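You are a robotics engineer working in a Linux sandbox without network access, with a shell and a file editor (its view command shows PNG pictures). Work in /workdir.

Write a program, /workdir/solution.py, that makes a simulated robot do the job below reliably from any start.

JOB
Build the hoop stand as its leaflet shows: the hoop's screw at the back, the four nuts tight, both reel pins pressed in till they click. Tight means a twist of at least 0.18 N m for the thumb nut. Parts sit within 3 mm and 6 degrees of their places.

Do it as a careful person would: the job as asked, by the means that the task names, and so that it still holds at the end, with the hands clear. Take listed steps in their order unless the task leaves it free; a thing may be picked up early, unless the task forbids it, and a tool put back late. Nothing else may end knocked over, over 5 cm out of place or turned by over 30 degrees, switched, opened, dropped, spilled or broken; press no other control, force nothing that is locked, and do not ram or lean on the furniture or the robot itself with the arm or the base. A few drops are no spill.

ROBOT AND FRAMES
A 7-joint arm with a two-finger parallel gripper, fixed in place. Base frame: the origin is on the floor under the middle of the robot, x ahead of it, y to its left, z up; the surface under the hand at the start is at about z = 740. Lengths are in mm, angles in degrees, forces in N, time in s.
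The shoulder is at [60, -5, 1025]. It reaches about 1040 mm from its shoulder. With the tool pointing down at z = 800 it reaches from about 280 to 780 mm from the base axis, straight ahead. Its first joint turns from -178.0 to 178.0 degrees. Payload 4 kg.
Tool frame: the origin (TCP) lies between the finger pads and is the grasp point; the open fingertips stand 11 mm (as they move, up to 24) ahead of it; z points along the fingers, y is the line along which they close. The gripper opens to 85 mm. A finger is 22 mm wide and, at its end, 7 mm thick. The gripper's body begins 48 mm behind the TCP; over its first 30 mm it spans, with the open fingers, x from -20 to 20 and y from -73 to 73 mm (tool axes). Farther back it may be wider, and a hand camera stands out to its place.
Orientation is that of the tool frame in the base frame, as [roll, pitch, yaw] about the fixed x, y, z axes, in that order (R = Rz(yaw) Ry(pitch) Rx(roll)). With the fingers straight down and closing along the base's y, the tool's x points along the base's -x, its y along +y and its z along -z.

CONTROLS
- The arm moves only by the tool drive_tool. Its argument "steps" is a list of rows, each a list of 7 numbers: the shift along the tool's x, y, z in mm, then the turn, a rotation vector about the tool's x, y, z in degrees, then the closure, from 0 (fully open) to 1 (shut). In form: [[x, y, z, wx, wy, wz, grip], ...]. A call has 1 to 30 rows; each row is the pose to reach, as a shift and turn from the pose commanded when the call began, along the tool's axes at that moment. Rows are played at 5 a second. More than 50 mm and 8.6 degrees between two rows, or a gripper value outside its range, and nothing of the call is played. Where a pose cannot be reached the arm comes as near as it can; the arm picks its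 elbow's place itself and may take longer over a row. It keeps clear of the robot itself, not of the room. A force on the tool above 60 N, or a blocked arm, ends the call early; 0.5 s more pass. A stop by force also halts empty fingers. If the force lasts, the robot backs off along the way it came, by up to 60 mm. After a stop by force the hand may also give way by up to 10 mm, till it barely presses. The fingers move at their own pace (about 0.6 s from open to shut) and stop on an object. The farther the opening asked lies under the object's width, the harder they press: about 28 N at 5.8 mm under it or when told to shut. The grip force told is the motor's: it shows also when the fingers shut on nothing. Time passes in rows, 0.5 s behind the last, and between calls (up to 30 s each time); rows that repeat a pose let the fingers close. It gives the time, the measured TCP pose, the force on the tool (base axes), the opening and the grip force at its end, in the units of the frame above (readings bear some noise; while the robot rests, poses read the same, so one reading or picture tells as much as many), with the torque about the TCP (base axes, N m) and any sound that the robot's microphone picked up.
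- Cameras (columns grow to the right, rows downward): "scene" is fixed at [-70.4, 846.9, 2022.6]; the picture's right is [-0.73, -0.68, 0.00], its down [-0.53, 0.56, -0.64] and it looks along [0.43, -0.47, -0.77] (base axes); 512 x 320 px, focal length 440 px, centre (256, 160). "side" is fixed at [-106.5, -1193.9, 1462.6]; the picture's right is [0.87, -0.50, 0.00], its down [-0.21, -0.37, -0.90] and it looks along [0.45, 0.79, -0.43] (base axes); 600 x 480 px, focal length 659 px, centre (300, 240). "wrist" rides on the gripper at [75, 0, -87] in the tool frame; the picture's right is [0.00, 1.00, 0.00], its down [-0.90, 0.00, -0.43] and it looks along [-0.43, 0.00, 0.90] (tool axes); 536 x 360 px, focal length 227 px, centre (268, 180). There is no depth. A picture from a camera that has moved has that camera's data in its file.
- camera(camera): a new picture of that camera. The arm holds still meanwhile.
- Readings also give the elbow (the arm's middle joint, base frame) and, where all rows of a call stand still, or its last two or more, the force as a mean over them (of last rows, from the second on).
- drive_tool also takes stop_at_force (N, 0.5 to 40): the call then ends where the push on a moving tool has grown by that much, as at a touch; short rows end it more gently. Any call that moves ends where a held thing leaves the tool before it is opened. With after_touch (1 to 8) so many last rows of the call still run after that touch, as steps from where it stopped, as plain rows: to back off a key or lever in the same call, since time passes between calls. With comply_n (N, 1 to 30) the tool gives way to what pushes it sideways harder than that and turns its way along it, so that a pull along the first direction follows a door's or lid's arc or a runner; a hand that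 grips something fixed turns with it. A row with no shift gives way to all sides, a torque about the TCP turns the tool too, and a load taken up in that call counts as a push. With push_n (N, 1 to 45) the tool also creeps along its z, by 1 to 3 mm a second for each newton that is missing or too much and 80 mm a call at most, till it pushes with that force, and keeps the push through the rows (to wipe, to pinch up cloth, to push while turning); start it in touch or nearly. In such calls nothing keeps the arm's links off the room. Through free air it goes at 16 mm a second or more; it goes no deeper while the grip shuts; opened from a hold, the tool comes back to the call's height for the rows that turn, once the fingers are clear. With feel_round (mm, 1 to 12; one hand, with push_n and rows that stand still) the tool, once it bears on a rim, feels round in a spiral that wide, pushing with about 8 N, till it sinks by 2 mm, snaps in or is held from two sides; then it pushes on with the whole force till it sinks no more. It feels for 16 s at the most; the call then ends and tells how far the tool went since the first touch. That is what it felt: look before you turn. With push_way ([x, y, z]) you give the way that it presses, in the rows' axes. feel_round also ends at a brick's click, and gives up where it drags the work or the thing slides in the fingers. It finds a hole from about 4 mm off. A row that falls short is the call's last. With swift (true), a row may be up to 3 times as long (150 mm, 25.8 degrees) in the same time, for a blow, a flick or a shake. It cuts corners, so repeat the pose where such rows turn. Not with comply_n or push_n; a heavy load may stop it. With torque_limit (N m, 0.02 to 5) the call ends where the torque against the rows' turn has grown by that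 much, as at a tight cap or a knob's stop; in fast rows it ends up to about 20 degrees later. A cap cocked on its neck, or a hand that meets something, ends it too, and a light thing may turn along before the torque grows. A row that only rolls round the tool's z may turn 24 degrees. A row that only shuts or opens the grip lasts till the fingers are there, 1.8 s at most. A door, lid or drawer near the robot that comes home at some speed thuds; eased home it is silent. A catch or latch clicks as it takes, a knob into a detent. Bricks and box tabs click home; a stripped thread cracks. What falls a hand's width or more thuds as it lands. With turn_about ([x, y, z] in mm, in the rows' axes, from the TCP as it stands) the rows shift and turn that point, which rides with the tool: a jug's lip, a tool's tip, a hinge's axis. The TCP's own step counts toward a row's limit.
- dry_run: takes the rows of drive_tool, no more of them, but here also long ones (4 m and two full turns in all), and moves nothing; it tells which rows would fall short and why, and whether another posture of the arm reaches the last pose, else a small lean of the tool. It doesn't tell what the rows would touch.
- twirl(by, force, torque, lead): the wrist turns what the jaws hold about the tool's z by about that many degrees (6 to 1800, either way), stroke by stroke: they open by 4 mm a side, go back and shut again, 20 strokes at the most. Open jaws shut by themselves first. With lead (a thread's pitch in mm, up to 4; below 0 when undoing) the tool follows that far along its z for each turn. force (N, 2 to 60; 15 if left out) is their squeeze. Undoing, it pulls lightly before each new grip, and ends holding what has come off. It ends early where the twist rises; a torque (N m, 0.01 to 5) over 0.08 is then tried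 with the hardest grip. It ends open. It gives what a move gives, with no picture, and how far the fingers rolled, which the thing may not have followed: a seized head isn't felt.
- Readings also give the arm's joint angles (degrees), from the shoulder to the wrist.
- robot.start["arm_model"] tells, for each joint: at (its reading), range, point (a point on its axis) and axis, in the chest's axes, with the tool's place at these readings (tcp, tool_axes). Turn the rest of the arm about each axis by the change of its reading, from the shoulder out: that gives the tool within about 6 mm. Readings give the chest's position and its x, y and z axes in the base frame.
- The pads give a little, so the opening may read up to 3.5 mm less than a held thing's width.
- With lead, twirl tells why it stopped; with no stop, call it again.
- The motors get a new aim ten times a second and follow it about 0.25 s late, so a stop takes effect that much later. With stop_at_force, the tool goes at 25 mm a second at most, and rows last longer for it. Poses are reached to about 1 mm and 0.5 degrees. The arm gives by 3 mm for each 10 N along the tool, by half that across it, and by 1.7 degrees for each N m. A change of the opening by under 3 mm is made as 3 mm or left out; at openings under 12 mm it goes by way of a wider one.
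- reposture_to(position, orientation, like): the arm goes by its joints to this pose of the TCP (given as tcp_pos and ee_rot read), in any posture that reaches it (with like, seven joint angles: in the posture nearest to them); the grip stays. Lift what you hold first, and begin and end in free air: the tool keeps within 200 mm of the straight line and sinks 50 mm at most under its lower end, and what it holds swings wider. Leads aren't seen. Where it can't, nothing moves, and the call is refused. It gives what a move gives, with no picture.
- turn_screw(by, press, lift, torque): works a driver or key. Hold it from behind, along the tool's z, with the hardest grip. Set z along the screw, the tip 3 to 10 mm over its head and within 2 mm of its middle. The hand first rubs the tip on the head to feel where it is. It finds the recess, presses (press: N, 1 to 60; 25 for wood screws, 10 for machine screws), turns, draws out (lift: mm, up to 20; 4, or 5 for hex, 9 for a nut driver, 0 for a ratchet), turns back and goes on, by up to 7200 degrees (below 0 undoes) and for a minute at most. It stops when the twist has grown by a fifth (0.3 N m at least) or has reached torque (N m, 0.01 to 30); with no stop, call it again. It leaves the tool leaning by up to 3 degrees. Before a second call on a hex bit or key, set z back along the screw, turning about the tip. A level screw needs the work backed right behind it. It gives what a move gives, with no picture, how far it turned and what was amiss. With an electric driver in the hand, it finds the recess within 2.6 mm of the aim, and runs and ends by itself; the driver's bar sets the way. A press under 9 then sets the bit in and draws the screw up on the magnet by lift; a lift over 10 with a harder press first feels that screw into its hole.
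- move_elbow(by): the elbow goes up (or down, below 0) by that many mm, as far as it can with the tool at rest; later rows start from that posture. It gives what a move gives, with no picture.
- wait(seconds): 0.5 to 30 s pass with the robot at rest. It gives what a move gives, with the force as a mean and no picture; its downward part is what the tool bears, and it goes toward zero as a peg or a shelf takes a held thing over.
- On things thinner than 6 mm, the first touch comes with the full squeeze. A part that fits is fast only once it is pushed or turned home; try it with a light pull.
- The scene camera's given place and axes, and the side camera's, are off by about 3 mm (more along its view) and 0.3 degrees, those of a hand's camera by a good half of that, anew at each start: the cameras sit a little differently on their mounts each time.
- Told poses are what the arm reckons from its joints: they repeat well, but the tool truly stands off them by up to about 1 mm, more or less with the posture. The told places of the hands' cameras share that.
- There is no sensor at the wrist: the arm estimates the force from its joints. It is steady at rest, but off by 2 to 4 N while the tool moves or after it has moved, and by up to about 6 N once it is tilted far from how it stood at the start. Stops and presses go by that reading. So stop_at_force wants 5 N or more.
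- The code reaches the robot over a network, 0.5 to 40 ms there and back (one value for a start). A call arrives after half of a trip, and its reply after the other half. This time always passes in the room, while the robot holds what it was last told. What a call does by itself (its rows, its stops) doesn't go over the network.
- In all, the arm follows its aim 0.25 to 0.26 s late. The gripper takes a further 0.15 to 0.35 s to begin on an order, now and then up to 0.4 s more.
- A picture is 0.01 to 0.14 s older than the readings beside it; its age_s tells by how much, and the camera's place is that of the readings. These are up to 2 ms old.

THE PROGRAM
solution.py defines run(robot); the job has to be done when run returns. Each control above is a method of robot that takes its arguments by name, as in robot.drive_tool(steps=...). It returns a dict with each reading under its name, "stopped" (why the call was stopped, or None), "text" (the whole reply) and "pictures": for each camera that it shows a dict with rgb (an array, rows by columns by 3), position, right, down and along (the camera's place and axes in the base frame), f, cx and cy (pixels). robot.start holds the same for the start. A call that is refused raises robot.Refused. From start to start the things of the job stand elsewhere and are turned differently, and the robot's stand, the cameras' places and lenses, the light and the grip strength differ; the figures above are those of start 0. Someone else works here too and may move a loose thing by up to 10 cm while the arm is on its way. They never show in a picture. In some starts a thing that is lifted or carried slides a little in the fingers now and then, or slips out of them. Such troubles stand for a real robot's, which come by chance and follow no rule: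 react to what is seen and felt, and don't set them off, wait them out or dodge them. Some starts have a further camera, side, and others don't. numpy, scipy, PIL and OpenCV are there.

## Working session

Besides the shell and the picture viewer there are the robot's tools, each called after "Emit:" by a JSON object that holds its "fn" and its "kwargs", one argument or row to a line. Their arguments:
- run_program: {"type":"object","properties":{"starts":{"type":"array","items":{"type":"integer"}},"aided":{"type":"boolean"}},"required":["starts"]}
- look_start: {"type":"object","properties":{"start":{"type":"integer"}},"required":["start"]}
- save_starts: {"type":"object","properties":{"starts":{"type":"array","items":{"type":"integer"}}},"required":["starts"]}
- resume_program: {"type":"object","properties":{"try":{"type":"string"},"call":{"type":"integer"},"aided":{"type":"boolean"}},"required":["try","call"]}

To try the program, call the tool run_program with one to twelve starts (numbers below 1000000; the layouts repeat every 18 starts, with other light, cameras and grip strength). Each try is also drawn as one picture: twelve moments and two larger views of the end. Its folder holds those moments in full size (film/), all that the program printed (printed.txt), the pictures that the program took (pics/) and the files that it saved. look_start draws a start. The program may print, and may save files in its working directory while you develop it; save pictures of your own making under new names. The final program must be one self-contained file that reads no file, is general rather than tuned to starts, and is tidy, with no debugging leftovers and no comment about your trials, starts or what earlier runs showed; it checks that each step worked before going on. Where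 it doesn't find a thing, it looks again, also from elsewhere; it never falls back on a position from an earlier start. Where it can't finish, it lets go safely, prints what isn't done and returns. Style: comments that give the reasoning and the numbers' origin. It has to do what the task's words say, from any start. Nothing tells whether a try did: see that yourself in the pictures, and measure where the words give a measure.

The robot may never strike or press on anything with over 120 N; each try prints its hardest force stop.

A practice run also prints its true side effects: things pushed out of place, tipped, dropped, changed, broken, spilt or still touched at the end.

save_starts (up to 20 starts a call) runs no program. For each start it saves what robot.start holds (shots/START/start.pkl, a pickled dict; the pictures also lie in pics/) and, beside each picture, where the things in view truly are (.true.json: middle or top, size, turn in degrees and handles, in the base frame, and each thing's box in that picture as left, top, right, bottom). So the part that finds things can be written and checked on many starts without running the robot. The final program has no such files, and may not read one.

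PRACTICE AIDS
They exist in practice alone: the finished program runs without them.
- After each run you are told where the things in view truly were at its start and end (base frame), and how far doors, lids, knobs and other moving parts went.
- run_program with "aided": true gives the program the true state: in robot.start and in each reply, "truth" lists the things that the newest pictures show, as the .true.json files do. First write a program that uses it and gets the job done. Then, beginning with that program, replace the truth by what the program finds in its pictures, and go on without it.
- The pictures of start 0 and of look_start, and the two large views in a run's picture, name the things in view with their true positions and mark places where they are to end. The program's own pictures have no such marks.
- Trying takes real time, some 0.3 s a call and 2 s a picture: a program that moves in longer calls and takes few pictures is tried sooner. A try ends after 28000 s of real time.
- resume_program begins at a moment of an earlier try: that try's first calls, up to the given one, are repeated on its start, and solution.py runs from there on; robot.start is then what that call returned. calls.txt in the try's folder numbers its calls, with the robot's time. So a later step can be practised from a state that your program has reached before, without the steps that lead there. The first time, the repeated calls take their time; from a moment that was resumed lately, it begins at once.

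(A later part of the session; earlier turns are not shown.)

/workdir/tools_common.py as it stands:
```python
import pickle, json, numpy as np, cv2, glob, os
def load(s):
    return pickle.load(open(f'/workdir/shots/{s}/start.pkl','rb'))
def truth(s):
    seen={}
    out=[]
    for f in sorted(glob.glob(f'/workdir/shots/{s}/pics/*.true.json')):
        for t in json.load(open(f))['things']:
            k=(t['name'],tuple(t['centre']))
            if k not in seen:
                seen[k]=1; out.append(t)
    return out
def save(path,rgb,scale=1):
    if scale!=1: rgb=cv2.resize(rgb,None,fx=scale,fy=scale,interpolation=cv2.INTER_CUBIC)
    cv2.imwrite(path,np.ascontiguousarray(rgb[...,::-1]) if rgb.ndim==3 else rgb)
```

View /workdir/v/m_side0.png

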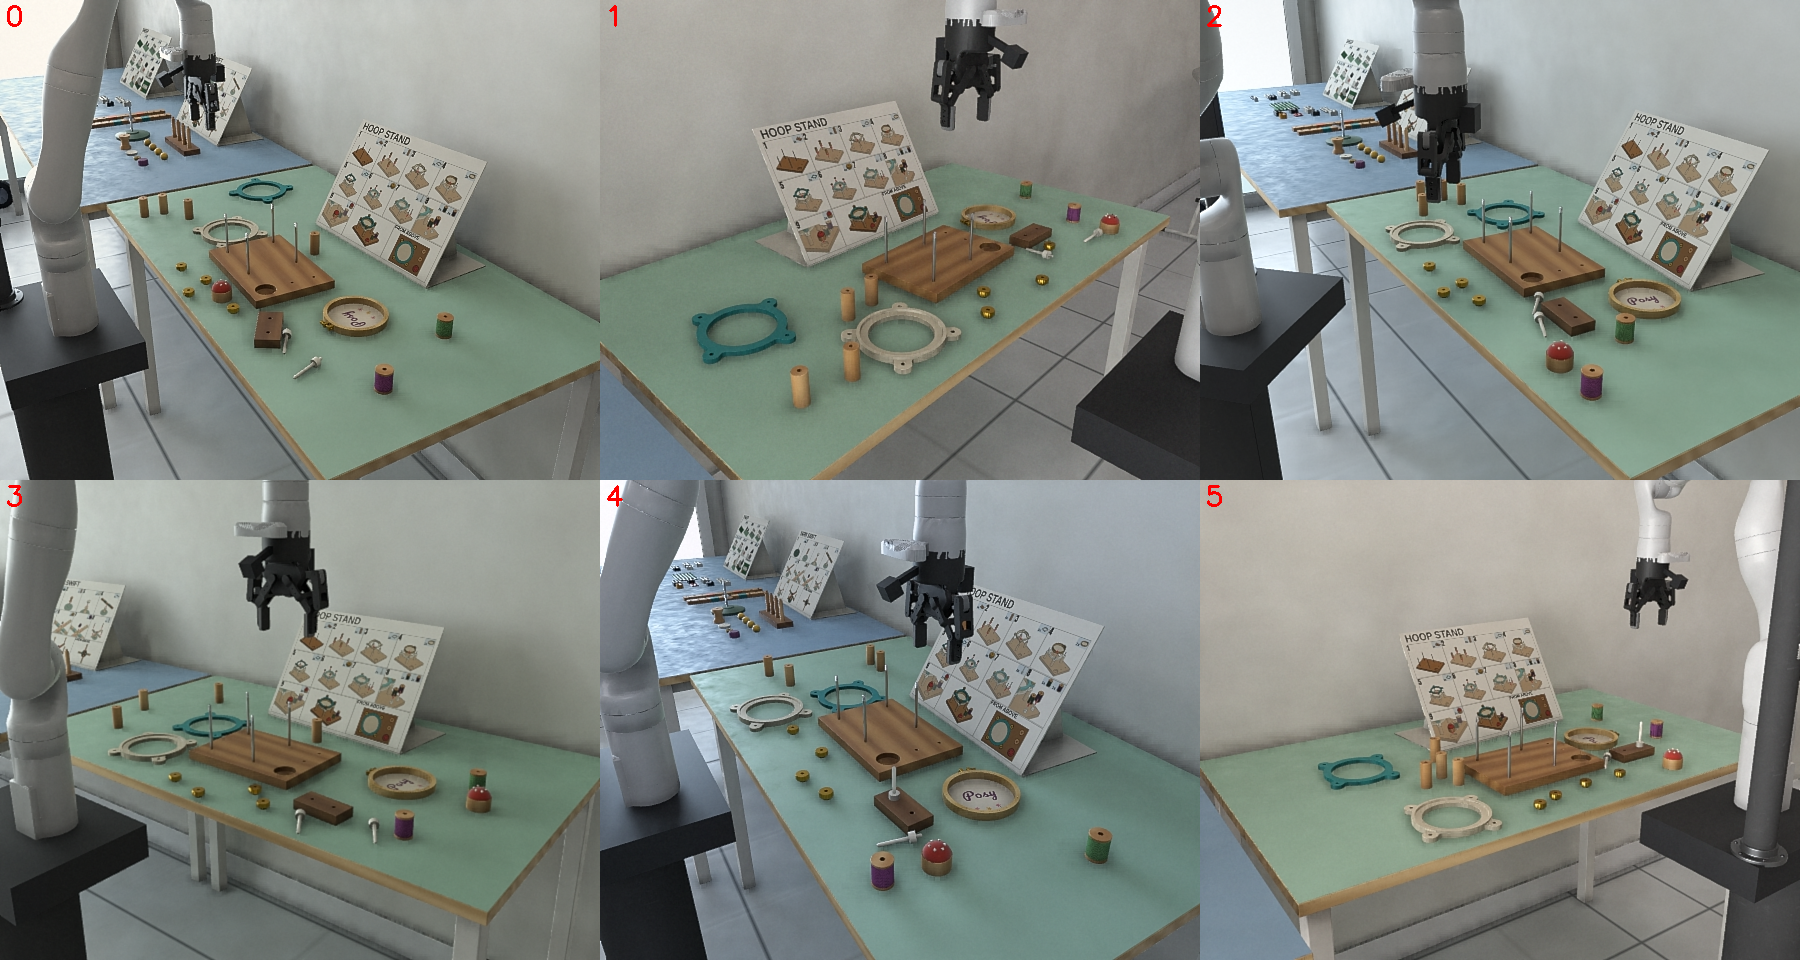

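View /workdir/v/m_wrist0.png

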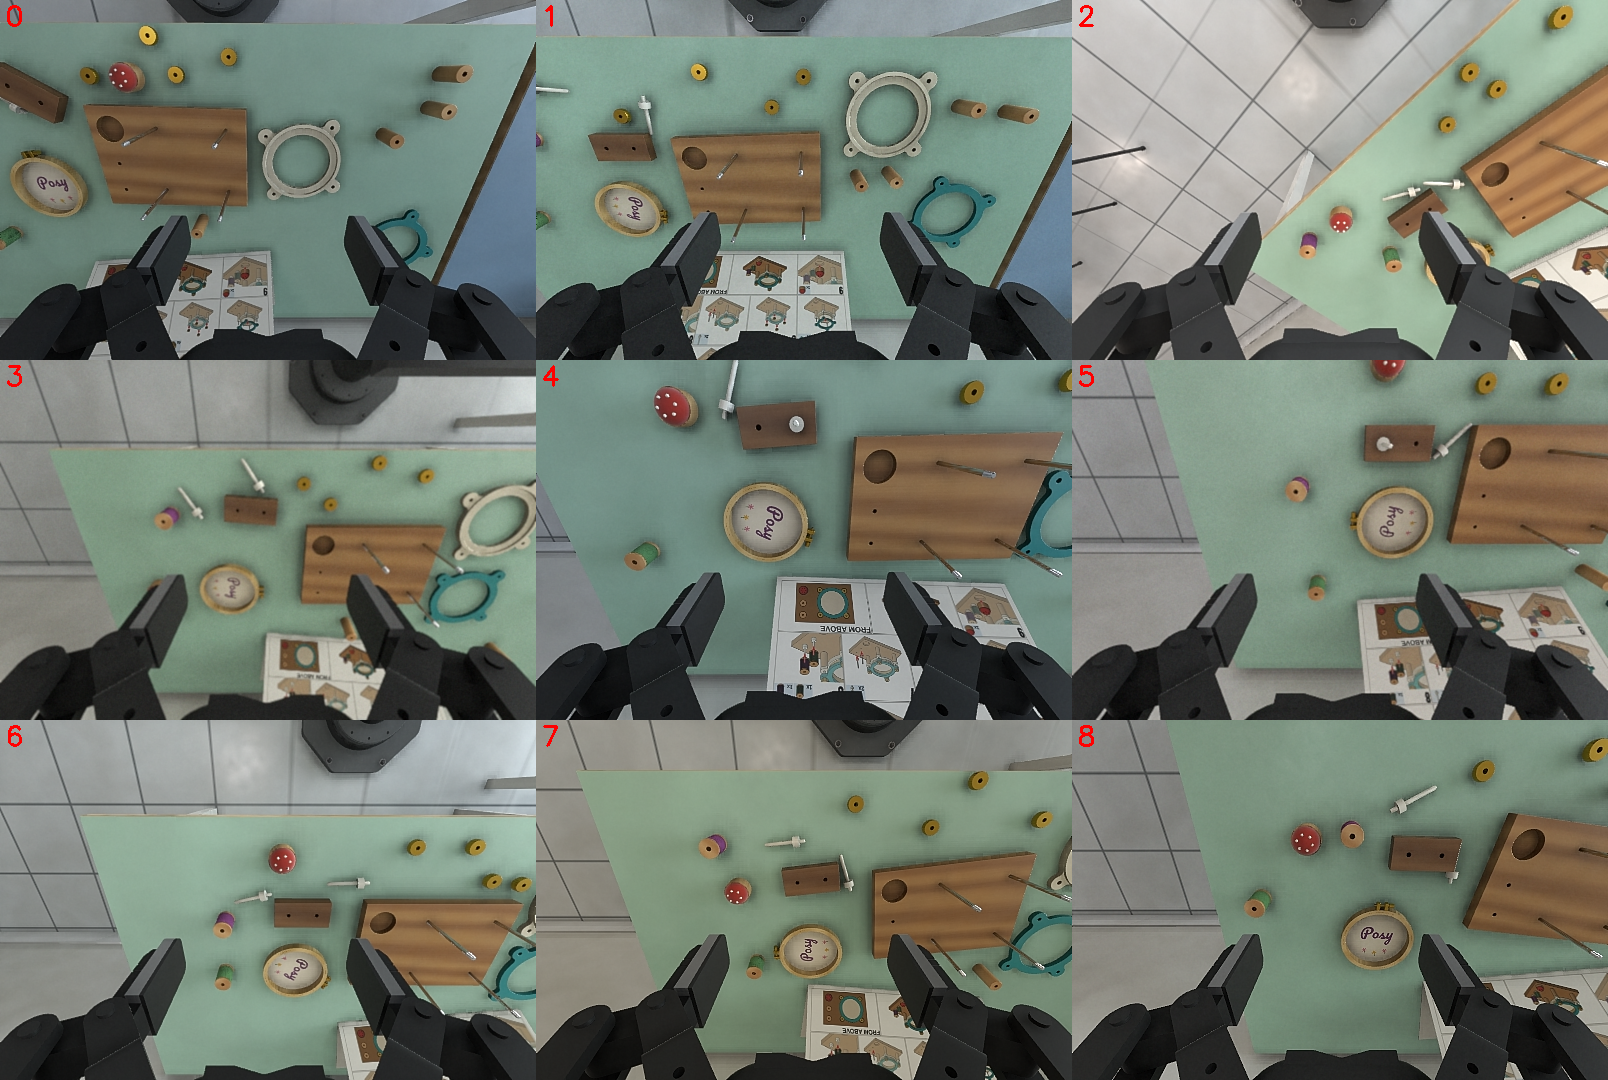

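View /workdir/v/m_wrist9.png

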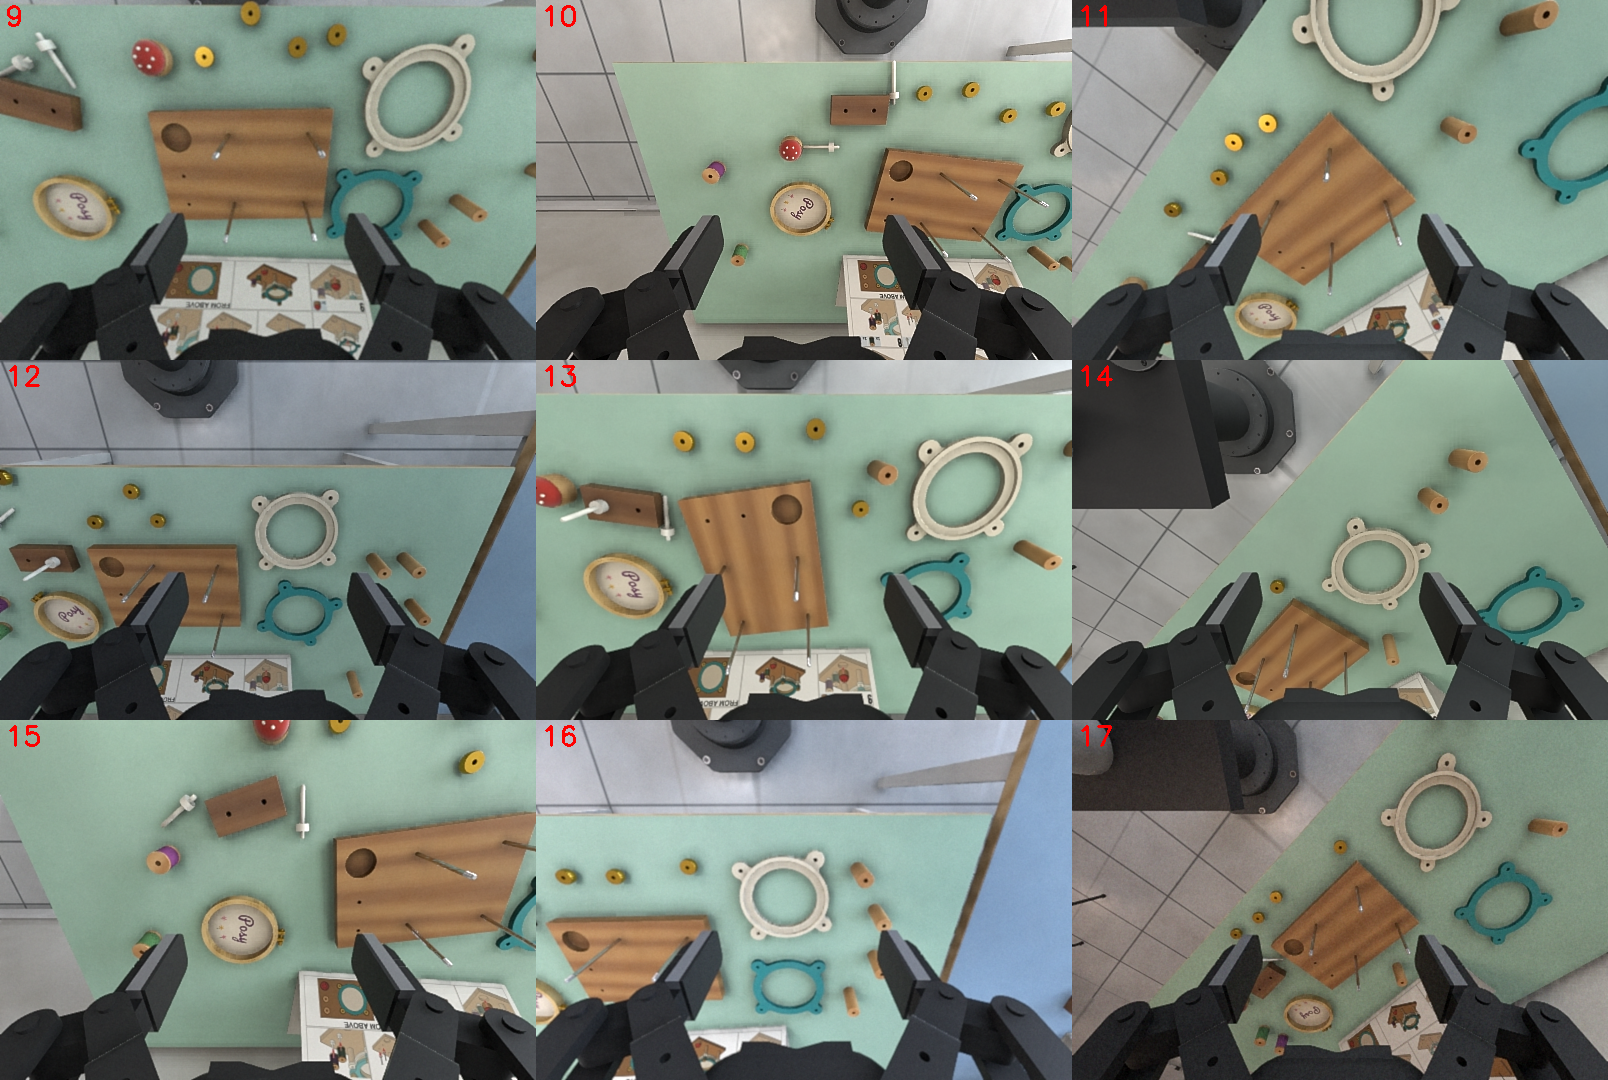

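```bash
cd /workdir; cat > explore_lib.py <<'E'
import numpy as np, cv2, pickle, json
from scipy.spatial.transform import Rotation as Rot
CAM_P=np.array([75.,0,-87])
def down(yaw, tilt=0):
    # tool pointing down, tool x along heading yaw (deg); tilt: turn about tool y
    c,s=np.cos(np.radians(yaw)),np.sin(np.radians(yaw))
    x=np.array([c,s,0.]); z=np.array([0,0,-1.]); y=np.cross(z,x)
    return np.column_stack([x,y,z])@Rot.from_euler('y',tilt,degrees=True).as_matrix()
class Arm:
    def __init__(s,robot):
        s.r=robot; s.take(robot.start); s.p=s.mp.copy(); s.R=s.mR.copy(); s.g=0.; s.n=0
    def take(s,o):
        s.o=o; s.mp=np.array(o['tcp_pos'],float); s.mR=Rot.from_euler('xyz',o['ee_rot'],degrees=True).as_matrix()
    def sync(s): s.p=s.mp.copy(); s.R=s.mR.copy()
    def show(s,tag=''):
        o=s.o
        print(tag,'t',o['time'],'p',o['tcp_pos'],'cmd',np.round(s.p,1),'r',o['ee_rot'],'F',o['wrist_force'],'M',o['moment'],'w',o['grip_width'],o['grip_force'],'j',o['joint angles'],'STOP' if o['stopped'] else '',o['stopped'] or '')
    def go(s,p=None,R=None,g=None,step=45,astep=8,hold=0,**kw):
        p=s.p if p is None else np.array(p,float); R=s.R if R is None else R
        if g is not None: s.g=g
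        while True:
            d=s.R.T@(p-s.p); w=Rot.from_matrix(s.R.T@R).as_rotvec(degrees=True)
            n=int(max(1,np.ceil(np.linalg.norm(d)/step),np.ceil(np.linalg.norm(w)/astep)))
            m=min(n,30-hold)
            rows=[[*(d*k/n),*(w*k/n),s.g] for k in range(1,m+1)]
            if m==n: rows+=[rows[-1]]*hold
            rows=[[float(v) for v in r] for r in rows]
            o=s.r.drive_tool(steps=rows,**kw); s.take(o)
            s.p=s.p+s.R@(d*m/n); s.R=s.R@Rot.from_rotvec(w*m/n,degrees=True).as_matrix()
            if o['stopped']: s.sync(); return o
            if m==n: return o
    def pic(s,cam='wrist',name=None):
        o=s.r.camera(camera=cam); P=o['pictures'][cam]
        if name:
            pickle.dump(dict(P=P,tcp=s.mp,R=s.mR,truth=o.get('truth'),w=s.o['grip_width']),open(name+'.pkl','wb'))
            cv2.imwrite(name+'.png',P['rgb'][...,::-1])
        return P
E
cat > mk.sh <<'E'
#!/bin/bash
cat explore_lib.py $1 > solution.py
E
chmod +x mk.sh
cat > e1.py <<'E'
def run(robot):
    a=Arm(robot)
    print(robot.start.keys()); print(robot.start.get('truth'))
    o=a.go([480,0,1000],down(180)); a.show(); print(o.keys()); print(o['text']); print(list(o['pictures']))
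    a.pic(name='top')
    for i,(p,t) in enumerate([([600,-20,950],-25),([640,80,930],-25),([640,-20,930],-25),([640,-120,930],-25),([610,-120,880],-25),([670,-100,990],-25),([670,60,990],-25)]):
        a.go(p,down(180,t),hold=1); a.show(); a.pic(name=f'leaf{i}')
    a.go([480,0,1000],down(180))
    for n,p in [('seat',[560,240,800]),('clamp',[765,469,800]),('pillar',[480,400,830]),('nut',[380,115,790]),('cush',[410,-51,820]),('pin',[430,-269,820]),('hoop',[600,-261,810]),('reel',[525,-471,820]),('base',[550,0,920])]:
        a.go([a.p[0],a.p[1],930]); a.go([p[0],p[1],930]); a.go(p,hold=1); a.show(n); a.pic(name=n)
    a.go([480,0,1000])
E
./mk.sh e1.py
```

```text
(no output)
```

Emit:
{"fn": "run_program", "kwargs": {
  "starts": [0],
  "aided": true
}}

```text
start 0: the program ran to its end; ended at 59 s after 54 calls; force stops 0; side effects: none; picture: runs/002_start0/film.png
truly, at the start (base frame, mm): hoop stand base middle [497.0, 2.0, 801.0], turned -91.0 degrees; seat ring middle [506.0, 240.0, 746.0], turned -82.0 degrees; embroidery hoop middle [553.0, -261.0, 748.0], turned 97.0 degrees; clamp ring middle [711.0, 469.0, 744.0], turned -149.0 degrees; stand pillar middle [350.0, 461.0, 767.0], turned 88.0 degrees; stand pillar middle [451.0, 388.0, 767.0], turned 150.0 degrees; stand pillar middle [404.0, 457.0, 767.0], turned -7.0 degrees; stand pillar middle [639.0, 36.0, 767.0], turned 117.0 degrees; purple floss reel middle [475.0, -471.0, 761.0], turned -172.0 degrees; green floss reel middle [676.0, -393.0, 761.0], turned -113.0 degrees; pincushion middle [357.0, -51.0, 760.0], turned 6.0 degrees; thumb nut middle [327.0, 115.0, 747.0], turned -51.0 degrees; thumb nut middle [352.0, 28.0, 747.0], turned -67.0 degrees; thumb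 nut middle [299.0, -5.0, 747.0], turned -108.0 degrees; thumb nut middle [355.0, -113.0, 747.0], turned -94.0 degrees; reel pin middle [393.0, -269.0, 747.0], turned 170.0 degrees
truly, at the end (base frame, mm): hoop stand base middle [497.0, 2.0, 801.0], turned -91.0 degrees; seat ring middle [506.0, 240.0, 746.0], turned -82.0 degrees; embroidery hoop middle [553.0, -261.0, 748.0], turned 97.0 degrees; clamp ring middle [711.0, 469.0, 744.0], turned -149.0 degrees; stand pillar middle [350.0, 461.0, 767.0], turned 88.0 degrees; stand pillar middle [451.0, 388.0, 767.0], turned 150.0 degrees; stand pillar middle [404.0, 457.0, 767.0], turned -7.0 degrees; stand pillar middle [639.0, 36.0, 767.0], turned 117.0 degrees; purple floss reel middle [475.0, -471.0, 761.0], turned -172.0 degrees; green floss reel middle [676.0, -393.0, 761.0], turned -113.0 degrees; pincushion middle [357.0, -51.0, 760.0], turned 6.0 degrees; thumb nut middle [327.0, 115.0, 747.0], turned -51.0 degrees; thumb nut middle [352.0, 28.0, 747.0], turned -67.0 degrees; thumb nut middle [299.0, -5.0, 747.0], turned -108.0 degrees; thumb nut middle [355.0, -113.0, 747.0], turned -94.0 degrees; reel pin middle [393.0, -269.0, 747.0], turned 170.0 degrees
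, -180.0] F [-3.9, 1.0, -1.6] M [-0.2, -0.55, 0.19] w 85.2 0.0 j [-21.7, 31.0, -28.1, 97.8, 27.1, 31.5, 159.8]  
 t 7.5 p [640.1, -120.3, 929.5] cmd [ 640. -120.  930.] r [179.9, 24.9, -180.0] F [-4.2, 0.7, 0.1] M [-0.14, -0.61, 0.15] w 85.2 0.1 j [-43.4, 37.7, -45.5, 94.3, 37.6, 36.6, 163.8]  
 t 8.6 p [609.8, -119.7, 879.8] cmd [ 610. -120.  880.] r [179.9, 25.0, 180.0] F [-1.7, 1.5, -0.3] M [-0.36, -0.31, 0.05] w 85.2 0.0 j [-42.6, 37.8, -40.1, 103.7, 42.5, 26.0, 158.6]  
 t 10.0 p [669.9, -99.3, 990.5] cmd [ 670. -100.  990.] r [179.9, 24.9, -180.0] F [-3.2, 1.3, -0.5] M [-0.3, -0.43, 0.1] w 85.2 0.0 j [-40.0, 37.1, -48.7, 83.4, 34.7, 48.1, 165.2]  
 t 11.8 p [670.0, 60.4, 989.8] cmd [670.  60. 990.] r [179.9, 25.0, -180.0] F [-3.5, 1.1, 0.8] M [-0.16, -0.51, 0.13] w 85.2 0.1 j [-18.9, 34.4, -43.1, 85.0, 39.1, 48.7, 144.8]  
seat t 17.4 p [559.8, 240.2, 799.6] cmd [560. 240. 800.] r [180.0, -0.1, -179.9] F [-2.0, 1.7, 0.6] M [-0.25, -0.23, 0.06] w 85.2 0.0 j [5.6, 54.3, -38.1, 80.4, 36.2, 57.8, 128.6]  
clamp t 22.1 p [665.9, 359.1, 800.0] cmd [765. 469. 800.] r [179.8, 0.0, -179.9] F [-1.7, 0.4, -2.0] M [-0.07, -0.37, 0.04] w 85.2 0.1 j [23.7, 72.7, -32.3, 30.2, 31.0, 81.3, 140.6]  
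pillar t 28.1 p [380.9, 290.3, 828.0] cmd [480. 400. 830.] r [179.8, 0.0, -179.9] F [0.2, -0.6, -0.4] M [0.04, 0.02, 0.2] w 85.2 0.1 j [19.2, 38.1, -33.9, 105.9, 29.2, 44.7, 111.5]  
nut t 35.5 p [282.6, 4.8, 787.6] cmd [380. 115. 790.] r [179.8, -0.1, -179.8] F [-1.7, 0.0, -0.8] M [-0.03, -0.29, 0.09] w 85.2 0.1 j [-48.1, 63.3, -85.6, 145.0, 77.1, 65.8, 87.1]  
cush t 39.7 p [311.9, -160.5, 816.7] cmd [410. -51. 820.] r [179.8, 0.1, -179.9] F [-0.8, 0.7, -0.1] M [-0.16, -0.13, 0.09] w 85.2 0.0 j [-80.3, 78.8, -101.5, 130.3, 74.0, 91.1, 128.8]  
pin t 43.8 p [332.2, -378.5, 816.8] cmd [ 430. -269.  820.] r [179.9, 0.1, -179.9] F [-1.9, 0.3, -0.5] M [-0.03, -0.29, 0.05] w 85.2 0.0 j [-93.4, 83.4, -98.6, 99.0, 82.0, 97.3, 173.5]  
hoop t 48.0 p [479.7, -370.7, 807.1] cmd [ 600. -261.  810.] r [179.9, 0.4, 179.6] F [-0.4, 1.7, -0.6] M [-0.33, 0.06, -0.01] w 85.2 0.0 j [-73.1, 85.4, -97.6, 78.6, 86.9, 98.0, 173.6]  
reel t 51.4 p [478.9, -371.4, 817.4] cmd [ 525. -471.  820.] r [179.9, 0.4, 179.6] F [-1.5, -0.1, -0.1] M [-0.02, 0.0, 0.03] w 85.2 0.1 j [-73.1, 84.6, -98.2, 78.2, 86.3, 98.7, 173.8]  
base t 57.9 p [507.6, 98.8, 916.8] cmd [550.   0. 920.] r [-179.9, 0.4, 179.6] F [-0.7, 0.4, 0.9] M [-0.1, -0.05, 0.11] w 85.2 0.1 j [-28.4, 65.4, -94.9, 94.3, 65.5, 92.6, 112.1]
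```

```bash
cd /workdir; ls runs/002_start0 runs/002_start0/*/ | head -120; head -c 7000 runs/002_start0/printed.txt | tail -c 3500; cat runs/002_start0/calls.txt | head -70
```

```text
runs/002_start0:
base.pkl
base.png
calls.txt
clamp.pkl
clamp.png
cush.pkl
cush.png
film
film.png
hoop.pkl
hoop.png
leaf0.pkl
leaf0.png
leaf1.pkl
leaf1.png
leaf2.pkl
leaf2.png
leaf3.pkl
leaf3.png
leaf4.pkl
leaf4.png
leaf5.pkl
leaf5.png
leaf6.pkl
leaf6.png
nut.pkl
nut.png
pics
pillar.pkl
pillar.png
pin.pkl
pin.png
printed.txt
reel.pkl
reel.png
seat.pkl
seat.png
solution.py
top.pkl
top.png

runs/002_start0/film/:
00_0s.png
01_6s.png
02_12s.png
03_17s.png
04_24s.png
05_29s.png
06_36s.png
07_41s.png
08_47s.png
09_53s.png
10_58s.png
11_59s.png

runs/002_start0/pics/:
000_scene.json
000_scene.png
000_side.json
000_side.png
000_wrist.json
000_wrist.png
002_wrist.json
002_wrist.png
004_wrist.json
004_wrist.png
006_wrist.json
006_wrist.png
009_wrist.json
009_wrist.png
011_wrist.json
011_wrist.png
013_wrist.json
013_wrist.png
015_wrist.json
015_wrist.png
018_wrist.json
018_wrist.png
024_wrist.json
024_wrist.png
028_wrist.json
028_wrist.png
033_wrist.json
033_wrist.png
039_wrist.json
039_wrist.png
043_wrist.json
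043_wrist.png
048_wrist.json
048_wrist.png
053_wrist.json
053_wrist.png
057_wrist.json
057_wrist.png
063_wrist.json
063_wrist.png
', 'moment', 'grip_width', 'grip_force', 'joint angles', 'elbow', "joints allow a turn about the tool's z of", 'chest position', 'chest axes', 'truth', 'pictures'])
time: 1.6
tcp_pos: [479.7, -1.0, 999.5]
ee_rot: [179.8, 0.0, -179.9]
wrist_force: [-0.5, -0.1, -0.5]
moment: [-0.14, 0.01, 0.1]
grip_width: 85.2
grip_force: 0.1
joint angles: [-26.1, 21.6, -35.9, 93.1, 13.1, 69.5, 167.6]
elbow: [192.9, -72.9, 1417.0]
joints allow a turn about the tool's z of: [360.0, -60.0]
chest position: [0.1, -0.0, 1024.9]
chest axes: [[1.0, 0.0, 0.0], [0.0, 1.0, 0.0], [0.0, 0.0, 1.0]]
[]
 t 3.1 p [599.7, -20.5, 949.8] cmd [600. -20. 950.] r [179.9, 24.9, -180.0] F [-2.7, 1.2, -1.2] M [-0.19, -0.47, 0.24] w 85.2 0.1 j [-25.3, 25.2, -30.7, 103.4, 24.6, 31.5, 161.3]  
 t 4.5 p [640.0, 80.6, 929.9] cmd [640.  80. 930.] r [179.9, 24.9, -180.0] F [-2.2, -0.1, -0.9] M [-0.1, -0.4, 0.1] w 85.2 0.1 j [-5.9, 31.0, -23.8, 96.4, 31.6, 33.7, 144.5]  
 t 5.9 p [639.8, -20.0, 929.9] cmd [640. -20. 930.] r [179.8, 24.9, -180.0] F [-3.9, 1.0, -1.6] M [-0.2, -0.55, 0.19] w 85.2 0.0 j [-21.7, 31.0, -28.1, 97.8, 27.1, 31.5, 159.8]  
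 t 7.5 p [640.1, -120.3, 929.5] cmd [ 640. -120.  930.] r [179.9, 24.9, -180.0] F [-4.2, 0.7, 0.1] M [-0.14, -0.61, 0.15] w 85.2 0.1 j [-43.4, 37.7, -45.5, 94.3, 37.6, 36.6, 163.8]  
 t 8.6 p [609.8, -119.7, 879.8] cmd [ 610. -120.  880.] r [179.9, 25.0, 180.0] F [-1.7, 1.5, -0.3] M [-0.36, -0.31, 0.05] w 85.2 0.0 j [-42.6, 37.8, -40.1, 103.7, 42.5, 26.0, 158.6]  
 t 10.0 p [669.9, -99.3, 990.5] cmd [ 670. -100.  990.] r [179.9, 24.9, -180.0] F [-3.2, 1.3, -0.5] M [-0.3, -0.43, 0.1] w 85.2 0.0 j [-40.0, 37.1, -48.7, 83.4, 34.7, 48.1, 165.2]  
 t 11.8 p [670.0, 60.4, 989.8] cmd [670.  60. 990.] r [179.9, 25.0, -180.0] F [-3.5, 1.1, 0.8] M [-0.16, -0.51, 0.13] w 85.2 0.1 j [-18.9, 34.4, -43.1, 85.0, 39.1, 48.7, 144.8]  
seat t 17.4 p [559.8, 240.2, 799.6] cmd [560. 240. 800.] r [180.0, -0.1, -179.9] F [-2.0, 1.7, 0.6] M [-0.25, -0.23, 0.06] w 85.2 0.0 j [5.6, 54.3, -38.1, 80.4, 36.2, 57.8, 128.6]  
clamp t 22.1 p [665.9, 359.1, 800.0] cmd [765. 469. 800.] r [179.8, 0.0, -179.9] F [-1.7, 0.4, -2.0] M [-0.07, -0.37, 0.04] w 85.2 0.1 j [23.7, 72.7, -32.3, 30.2, 31.0, 81.3, 140.6]  
pillar t 28.1 p [380.9, 290.3, 828.0] cmd [480. 400. 830.] r [179.8, 0.0, -179.9] F [0.2, -0.6, -0.4] M [0.04, 0.02, 0.2] w 85.2 0.1 j [19.2, 38.1, -33.9, 105.9, 29.2, 44.7, 111.5]  
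nut t 35.5 p [282.6, 4.8, 787.6] cmd [380. 115. 790.] r [179.8, -0.1, -179.8] F [-1.7, 0.0, -0.8] M [-0.03, -0.29, 0.09] w 85.2 0.1 j [-48.1, 63.3, -85.6, 145.0, 77.1, 65.8, 87.1]  
cush t 39.7 p [311.9, -160.5, 816.7] cmd [410. -51. 820.] r [179.8, 0.1, -179.9] F [-0.8, 0.7, -0.1] M [-0.16, -0.13, 0.09] w 85.2 0.0 j [-80.3, 78.8, -101.5, 130.3, 74.0, 91.1, 128.8]  
pin t 43.8 p [332.2, -378.5, 816.8] cmd [ 430. -269.  820.] r [179.9, 0.1, -179.9] F [-1.9, 0.3, -0.5] M [-0.03, -0.29, 0.05] w 85.2 0.0 j [-93.4, 83.4, -98.6, 99.0, 82.0, 97.3, 173.5]  
hoop t 48.0 p [479.7, -370.7, 807.1] cmd [ 600. -261.  810.] r [179.9, 0.4, 179.6] F [-0.4, 1.7, -0.6] M [-0.33, 0.06, -0.01] w 85.2 0.0 j [-73.1, 85.4, -97.6, 78.6, 86.9, 98.0, 173.6]  
reel t 51.4 p [478.9, -371.4, 817.4] cmd [ 525. -471.  820.] r [179.9, 0.4, 179.6] F [-1.5, -0.1, -0.1] M [-0.02, 0.0, 0.03] w 85.2 0.1 j [-73.1, 84.6, -98.2, 78.2, 86.3, 98.7, 173.8]  
base t 57.9 p [507.6, 98.8, 916.8] cmd [550.   0. 920.] r [-179.9, 0.4, 179.6] F [-0.7, 0.4, 0.9] M [-0.1, -0.05, 0.11] w 85.2 0.1 j [-28.4, 65.4, -94.9, 94.3, 65.5, 92.6, 112.1]  
1 1.6 s drive_tool
2 1.6 s camera
3 3.1 s drive_tool
4 3.2 s camera
5 4.5 s drive_tool
6 4.6 s camera
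7 5.9 s drive_tool
8 6.0 s camera
9 7.5 s drive_tool
10 7.5 s camera
11 8.6 s drive_tool
12 8.7 s camera
13 10.0 s drive_tool
14 10.1 s camera
15 11.8 s drive_tool
16 11.8 s camera
17 13.3 s drive_tool
18 14.3 s drive_tool
19 16.0 s drive_tool
20 17.4 s drive_tool
21 17.4 s camera
22 18.5 s drive_tool
23 20.5 s drive_tool
24 22.1 s drive_tool
25 22.1 s camera
26 23.7 s drive_tool
27 26.8 s drive_tool
28 28.1 s drive_tool
29 28.1 s camera
30 29.4 s drive_tool
31 32.5 s drive_tool
32 35.5 s drive_tool
33 35.5 s camera
34 36.9 s drive_tool
35 38.4 s drive_tool
36 39.7 s drive_tool
37 39.7 s camera
38 40.9 s drive_tool
39 42.4 s drive_tool
40 43.8 s drive_tool
41 43.8 s camera
42 45.1 s drive_tool
43 46.6 s drive_tool
44 48.0 s drive_tool
45 48.0 s camera
46 49.3 s drive_tool
47 50.0 s drive_tool
48 51.4 s drive_tool
49 51.4 s camera
50 52.8 s drive_tool
51 56.2 s drive_tool
52 57.9 s drive_tool
53 58.0 s camera
54 59.1 s drive_tool
```

View /workdir/runs/002_start0/film.png

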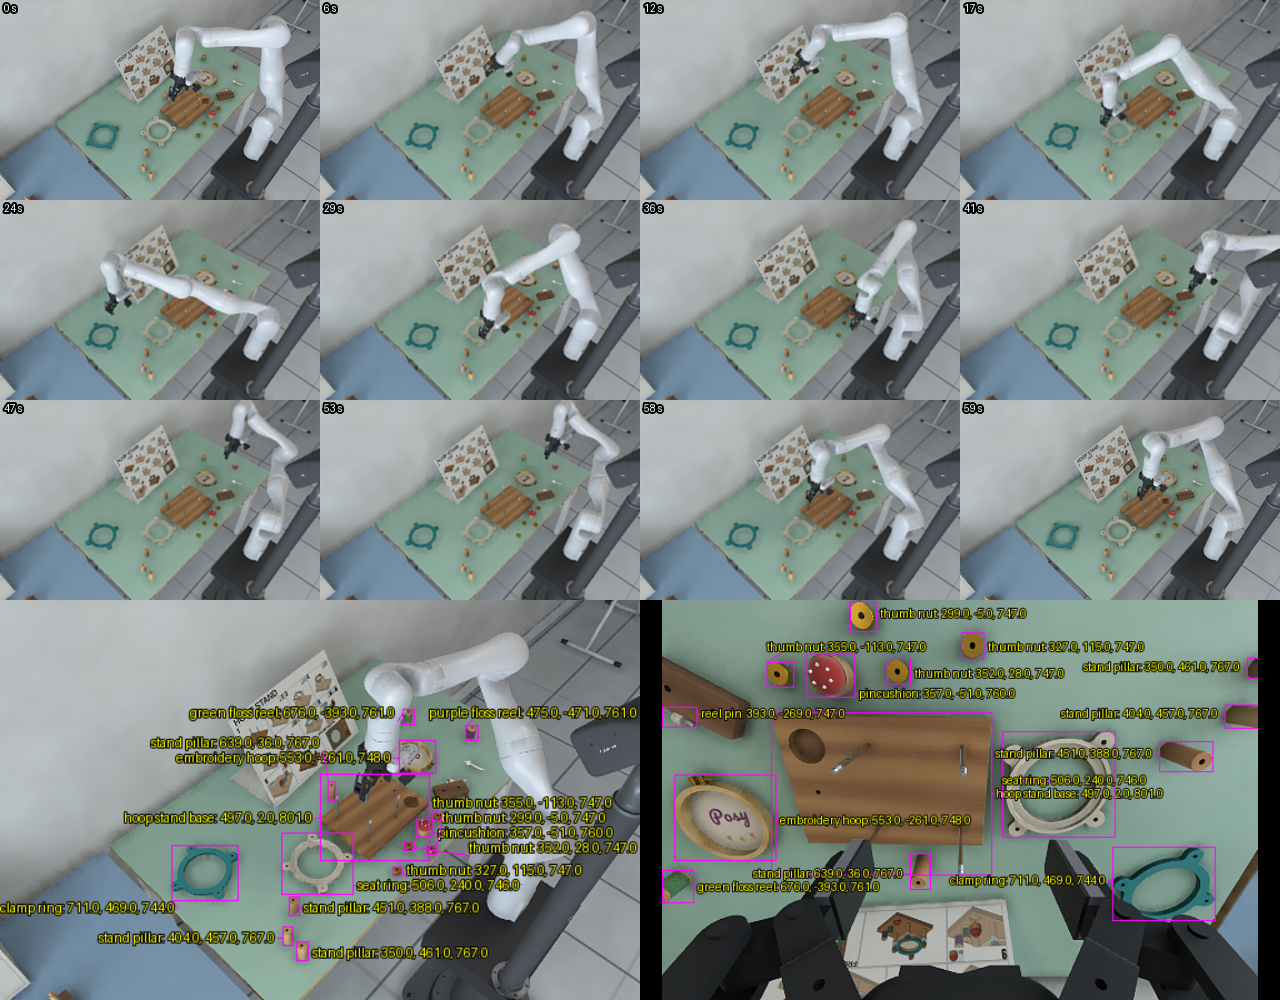

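```bash
cd /workdir; python3 -c "
import cv2,numpy as np
ims=[cv2.rotate(cv2.imread(f'runs/002_start0/leaf{i}.png'),cv2.ROTATE_180) for i in (1,2,3,4,5,6)]
m=np.vstack([np.hstack(ims[i:i+2]) for i in (0,2,4)])
cv2.imwrite('v/a.png',cv2.resize(m,None,fx=1.5,fy=1.5,interpolation=cv2.INTER_CUBIC))
"
```

```text
(no output)
```

View /workdir/v/a.png

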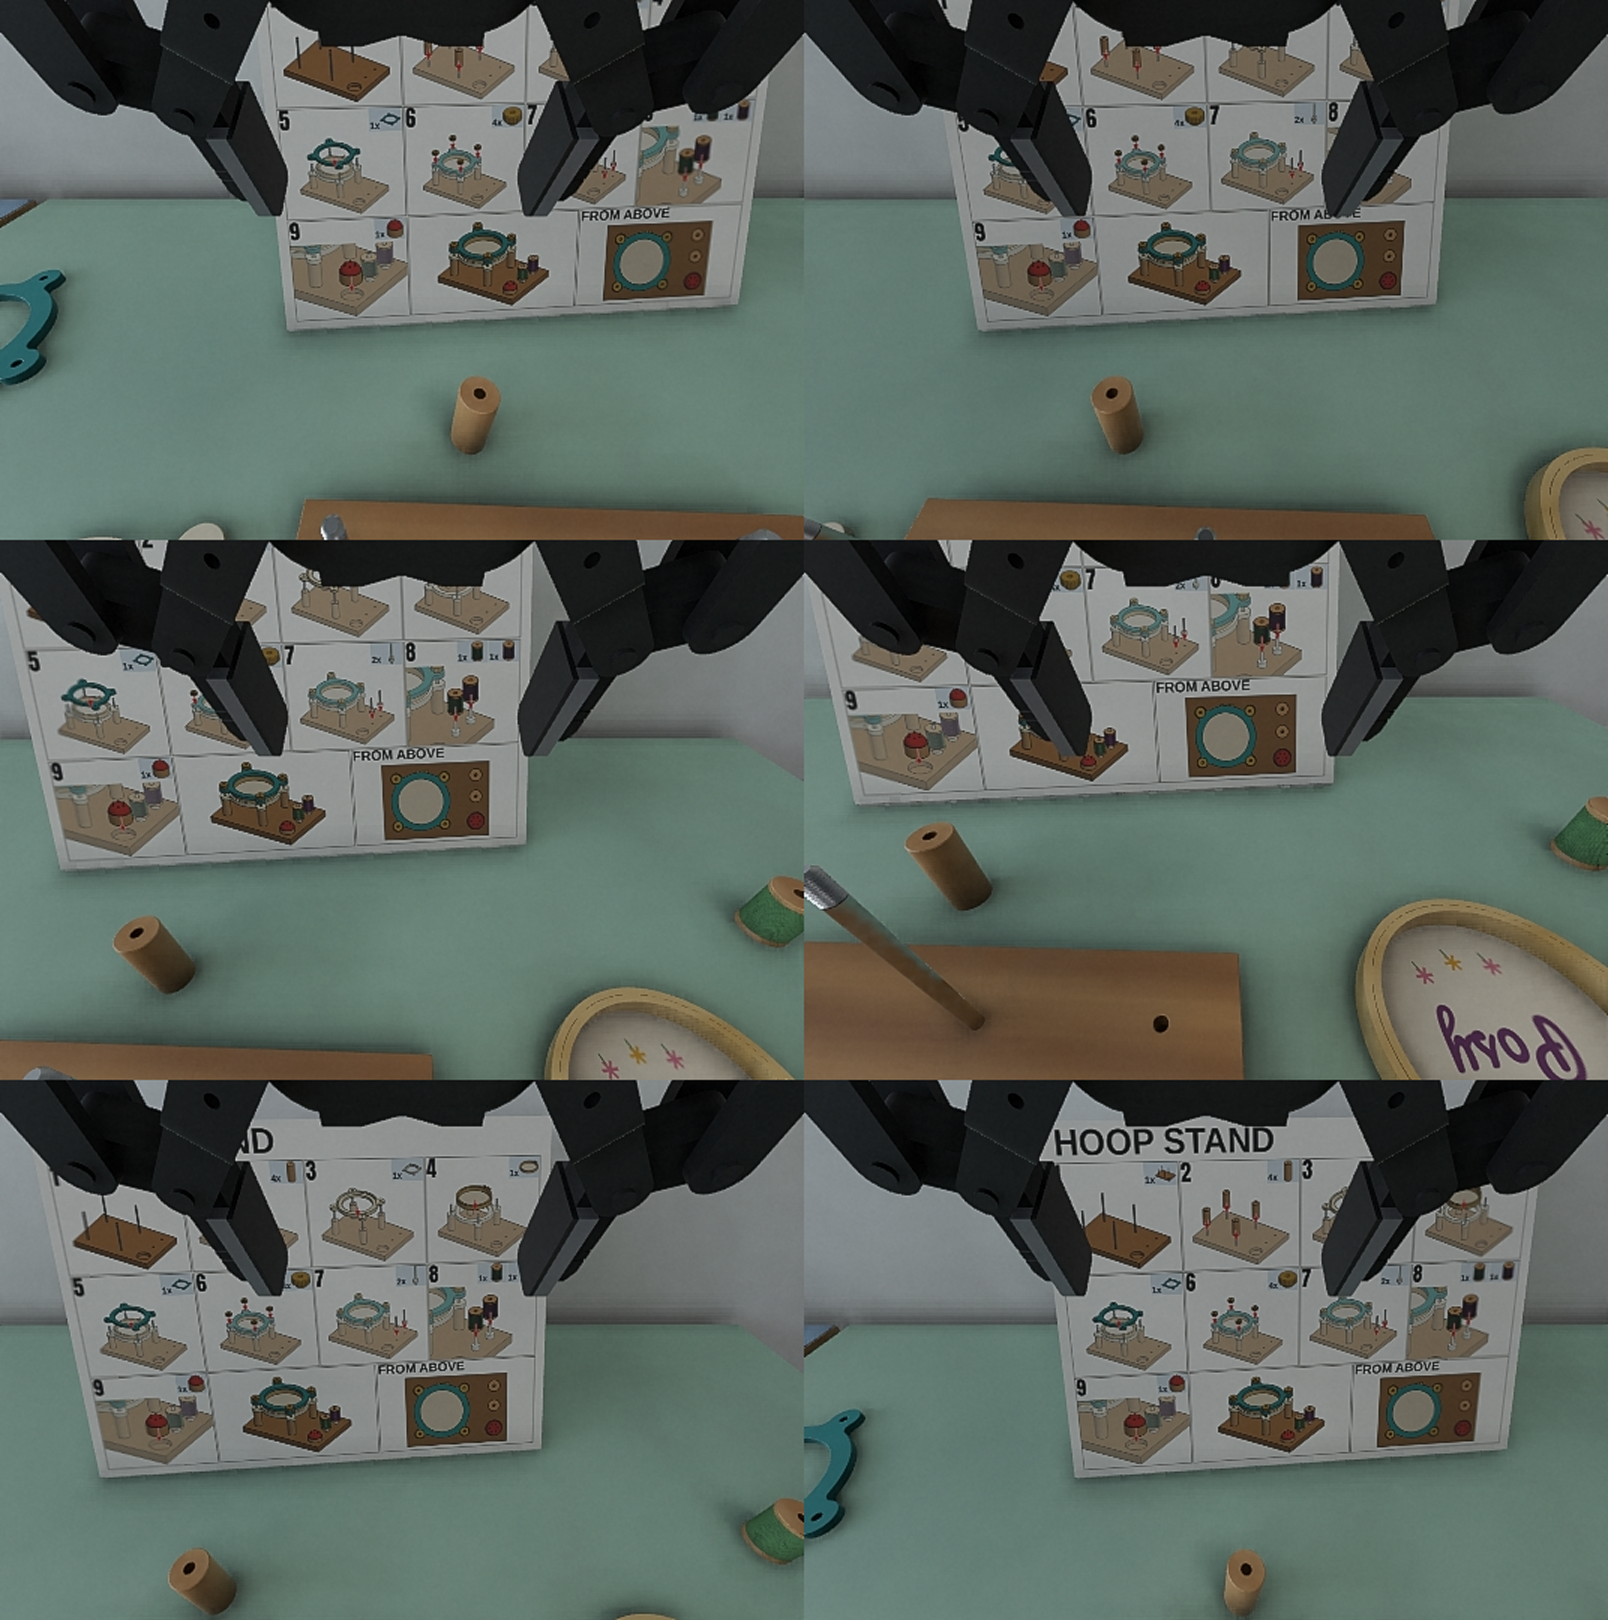

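```bash
cd /workdir; cat > explore_lib.py <<'E'
import numpy as np, cv2, pickle, json
from scipy.spatial.transform import Rotation as Rot
CAM_P=np.array([75.,0,-87])
def rv(w): return Rot.from_rotvec(w,degrees=True).as_matrix()
def down(yaw, tilt=0):
    # tool pointing down, tool x along heading yaw (deg); tilt>0: z leans toward heading
    c,s=np.cos(np.radians(yaw)),np.sin(np.radians(yaw))
    x=np.array([c,s,0.]); z=np.array([0,0,-1.]); y=np.cross(z,x)
    return np.column_stack([x,y,z])@rv([0,tilt,0])
def radial(p): return np.degrees(np.arctan2(p[1],p[0]-60))
class Kin:
    def __init__(s,st):
        m=st['arm_model']; c=np.array(st['chest position'])
        s.at=np.array(m['at']); s.rng=np.array(m['range']); s.pt=np.array(m['point'])+c; s.ax=np.array(m['axis']); s.ax/=np.linalg.norm(s.ax,axis=1)[:,None]
        s.tcp=np.array(m['tcp'])+c; s.R0=np.array(m['tool_axes']).T
    def fk(s,q):
        R=np.eye(3); t=np.zeros(3); P=[];A=[]
        for i in range(7):
            P.append(R@s.pt[i]+t); A.append(R@s.ax[i])
            Ri=cv2.Rodrigues(s.ax[i]*np.radians(q[i]-s.at[i]))[0]
            t=t+R@(s.pt[i]-Ri@s.pt[i]); R=R@Ri
        return R@s.tcp+t,R@s.R0,np.array(P),np.array(A)
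    def ik(s,p,R,q0=None):
        if q0 is None:
            az=radial(p); yaw=np.degrees(np.arctan2(R[1,1],R[0,1]))+90
            q0=np.array([az,40,0,80,0,60,(yaw-az+180)%360-180.])
        q=np.array(q0,float)
        for it in range(60):
            pp,RR,P,A=s.fk(q)
            e=np.r_[(p-pp)/300,cv2.Rodrigues(R@RR.T)[0].ravel()]
            J=np.vstack([np.cross(A,pp-P).T/300,A.T])
            J=np.vstack([J,[0,0,.05,0,0,0,0]]); e2=np.r_[e,-.05*np.radians(q[2])]
            d=np.degrees(np.linalg.solve(J.T@J+1e-4*np.eye(7),J.T@e2))
            d*=min(1,15/max(abs(d).max(),1e-9))
            q=np.clip(q+d,s.rng[:,0],s.rng[:,1])
            if abs(d).max()<.02: break
        return q,np.linalg.norm(e)*300
class Arm:
    def __init__(s,robot):
        s.r=robot; s.take(robot.start); s.g=0.
        if 'arm_model' in robot.start: s.k=Kin(robot.start)
    def take(s,o):
        s.o=o; s.p=np.array(o['tcp_pos'],float); s.R=Rot.from_euler('xyz',o['ee_rot'],degrees=True).as_matrix(); return o
    def show(s,tag=''):
        o=s.o
        print(tag,'t',o['time'],'p',o['tcp_pos'],'r',o['ee_rot'],'F',o['wrist_force'],'M',o['moment'],'w',o['grip_width'],o['grip_force'],'j',o['joint angles'],o['stopped'] or '',[l for l in o['text'].split('\n') if l.split(':')[0] not in ('time','tcp_pos','ee_rot','wrist_force','moment','grip_width','grip_force','joint angles','elbow','chest position','chest axes',"joints allow a turn about the tool's z of")])
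    def go(s,p=None,R=None,g=None,step=45,astep=8,hold=0,**kw):
        p=s.p if p is None else np.array(p,float); R=s.R if R is None else R
        if g is not None: s.g=g
        while True:
            d=s.R.T@(p-s.p); w=Rot.from_matrix(s.R.T@R).as_rotvec(degrees=True)
            n=int(max(1,np.ceil(np.linalg.norm(d)/step),np.ceil(np.linalg.norm(w)/astep)))
            m=min(n,30-hold)
            rows=[[*(d*k/n),*(w*k/n),s.g] for k in range(1,m+1)]
            if m==n: rows+=[rows[-1]]*hold
            rows=[[float(v) for v in r] for r in rows]
            o=s.take(s.r.drive_tool(steps=rows,**kw))
            if o['stopped'] or m==n: return o
    def rel(s,d=(0,0,0),g=None,n=1,hold=0,**kw):
        if g is not None: s.g=g
        d=s.R.T@np.array(d,float)
        rows=[[*map(float,d*k/n),0,0,0,float(s.g)] for k in range(1,n+1)]; rows+=[rows[-1]]*hold
        return s.take(s.r.drive_tool(steps=rows,**kw))
    def post(s,p,R):
        p=np.array(p,float); q,e=s.k.ik(p,R)
        print('ik',np.round(q),round(e,1))
        return s.take(s.r.reposture_to(position=[float(v) for v in p],orientation=[float(v) for v in Rot.from_matrix(R).as_euler('xyz',degrees=True)],like=[float(v) for v in q]))
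    def pic(s,cam='wrist',name=None):
        o=s.r.camera(camera=cam); P=o['pictures'][cam]
        if name:
            pickle.dump(dict(P=P,tcp=s.p,R=s.R,truth=o.get('truth'),w=s.o['grip_width'],q=s.o['joint angles']),open(name+'.pkl','wb'))
            cv2.imwrite(name+'.png',P['rgb'][...,::-1])
        return P
E
python3 - <<'E'
from explore_lib import *
from tools_common import *
k=Kin(load(0))
for s in (1,3,12,14):
    st=load(s); p,R,_,_=k.fk(st['joint angles']); print(np.round(p-st['tcp_pos'],1), np.round(R,2).tolist())
print(np.round(k.fk(np.zeros(7))[2],1),np.round(k.fk(np.zeros(7))[3],3),k.fk(np.zeros(7))[:2])
for z in (750,775,870,950,1050):
  out=[]
  for tilt in (0,10,20,30,40,50,60,70,80):
    for r in range(600,1100,5):
        q,e=k.ik(np.array([60+r,0,z]),down(0,tilt))
        if e>1 or q[3]<15: break
    out.append((tilt,r-5))
  print(z,out)
E
```

```text
[ 0.1 -0.3 -0.1] [[-1.0, 0.0, -0.0], [0.0, 1.0, -0.0], [0.0, -0.0, -1.0]]
[ 0.6  0.3 -0.2] [[-1.0, -0.0, -0.0], [-0.0, 1.0, -0.0], [0.0, -0.0, -1.0]]
[ 0.  -0.1 -0.2] [[-1.0, 0.0, 0.0], [0.0, 1.0, 0.0], [-0.0, 0.0, -1.0]]
[0.2 0.  0.4] [[-1.0, -0.0, 0.0], [-0.0, 1.0, 0.0], [-0.0, 0.0, -1.0]]
[[ 6.0100e+01  0.0000e+00  8.9650e+02]
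 [ 6.0100e+01 -5.4000e+00  1.0249e+03]
 [ 6.0000e+01 -1.1700e+01  1.2353e+03]
 [ 6.0000e+01 -5.4000e+00  1.4457e+03]
 [ 6.0000e+01  9.0000e-01  1.6541e+03]
 [ 6.0000e+01  1.2000e+00  1.7601e+03]
 [ 6.0000e+01  1.3000e+00  1.9276e+03]] [[ 0.  0.  1.]
 [ 0.  1.  0.]
 [ 0.  0. -1.]
 [ 0.  1.  0.]
 [ 0. -0. -1.]
 [-0.  1. -0.]
 [ 0.  0. -1.]] (array([6.00112751e+01, 1.29384022e+00, 2.06958956e+03]), array([[-1.00000212e+00,  2.70331043e-05, -1.50549337e-05],
       [-2.62323342e-05, -1.00000020e+00, -5.28943246e-05],
       [-1.52563215e-05, -5.38938164e-05,  1.00000208e+00]]))
750 [(0, 725), (10, 780), (20, 830), (30, 880), (40, 925), (50, 960), (60, 985), (70, 1000), (80, 995)]
775 [(0, 725), (10, 780), (20, 830), (30, 880), (40, 925), (50, 960), (60, 990), (70, 1005), (80, 1005)]
870 [(0, 710), (10, 765), (20, 820), (30, 875), (40, 920), (50, 960), (60, 995), (70, 1015), (80, 1025)]
950 [(0, 690), (10, 745), (20, 800), (30, 855), (40, 905), (50, 955), (60, 990), (70, 1015), (80, 1030)]
1050 [(0, 645), (10, 700), (20, 760), (30, 820), (40, 875), (50, 930), (60, 970), (70, 1005), (80, 1025)]
```

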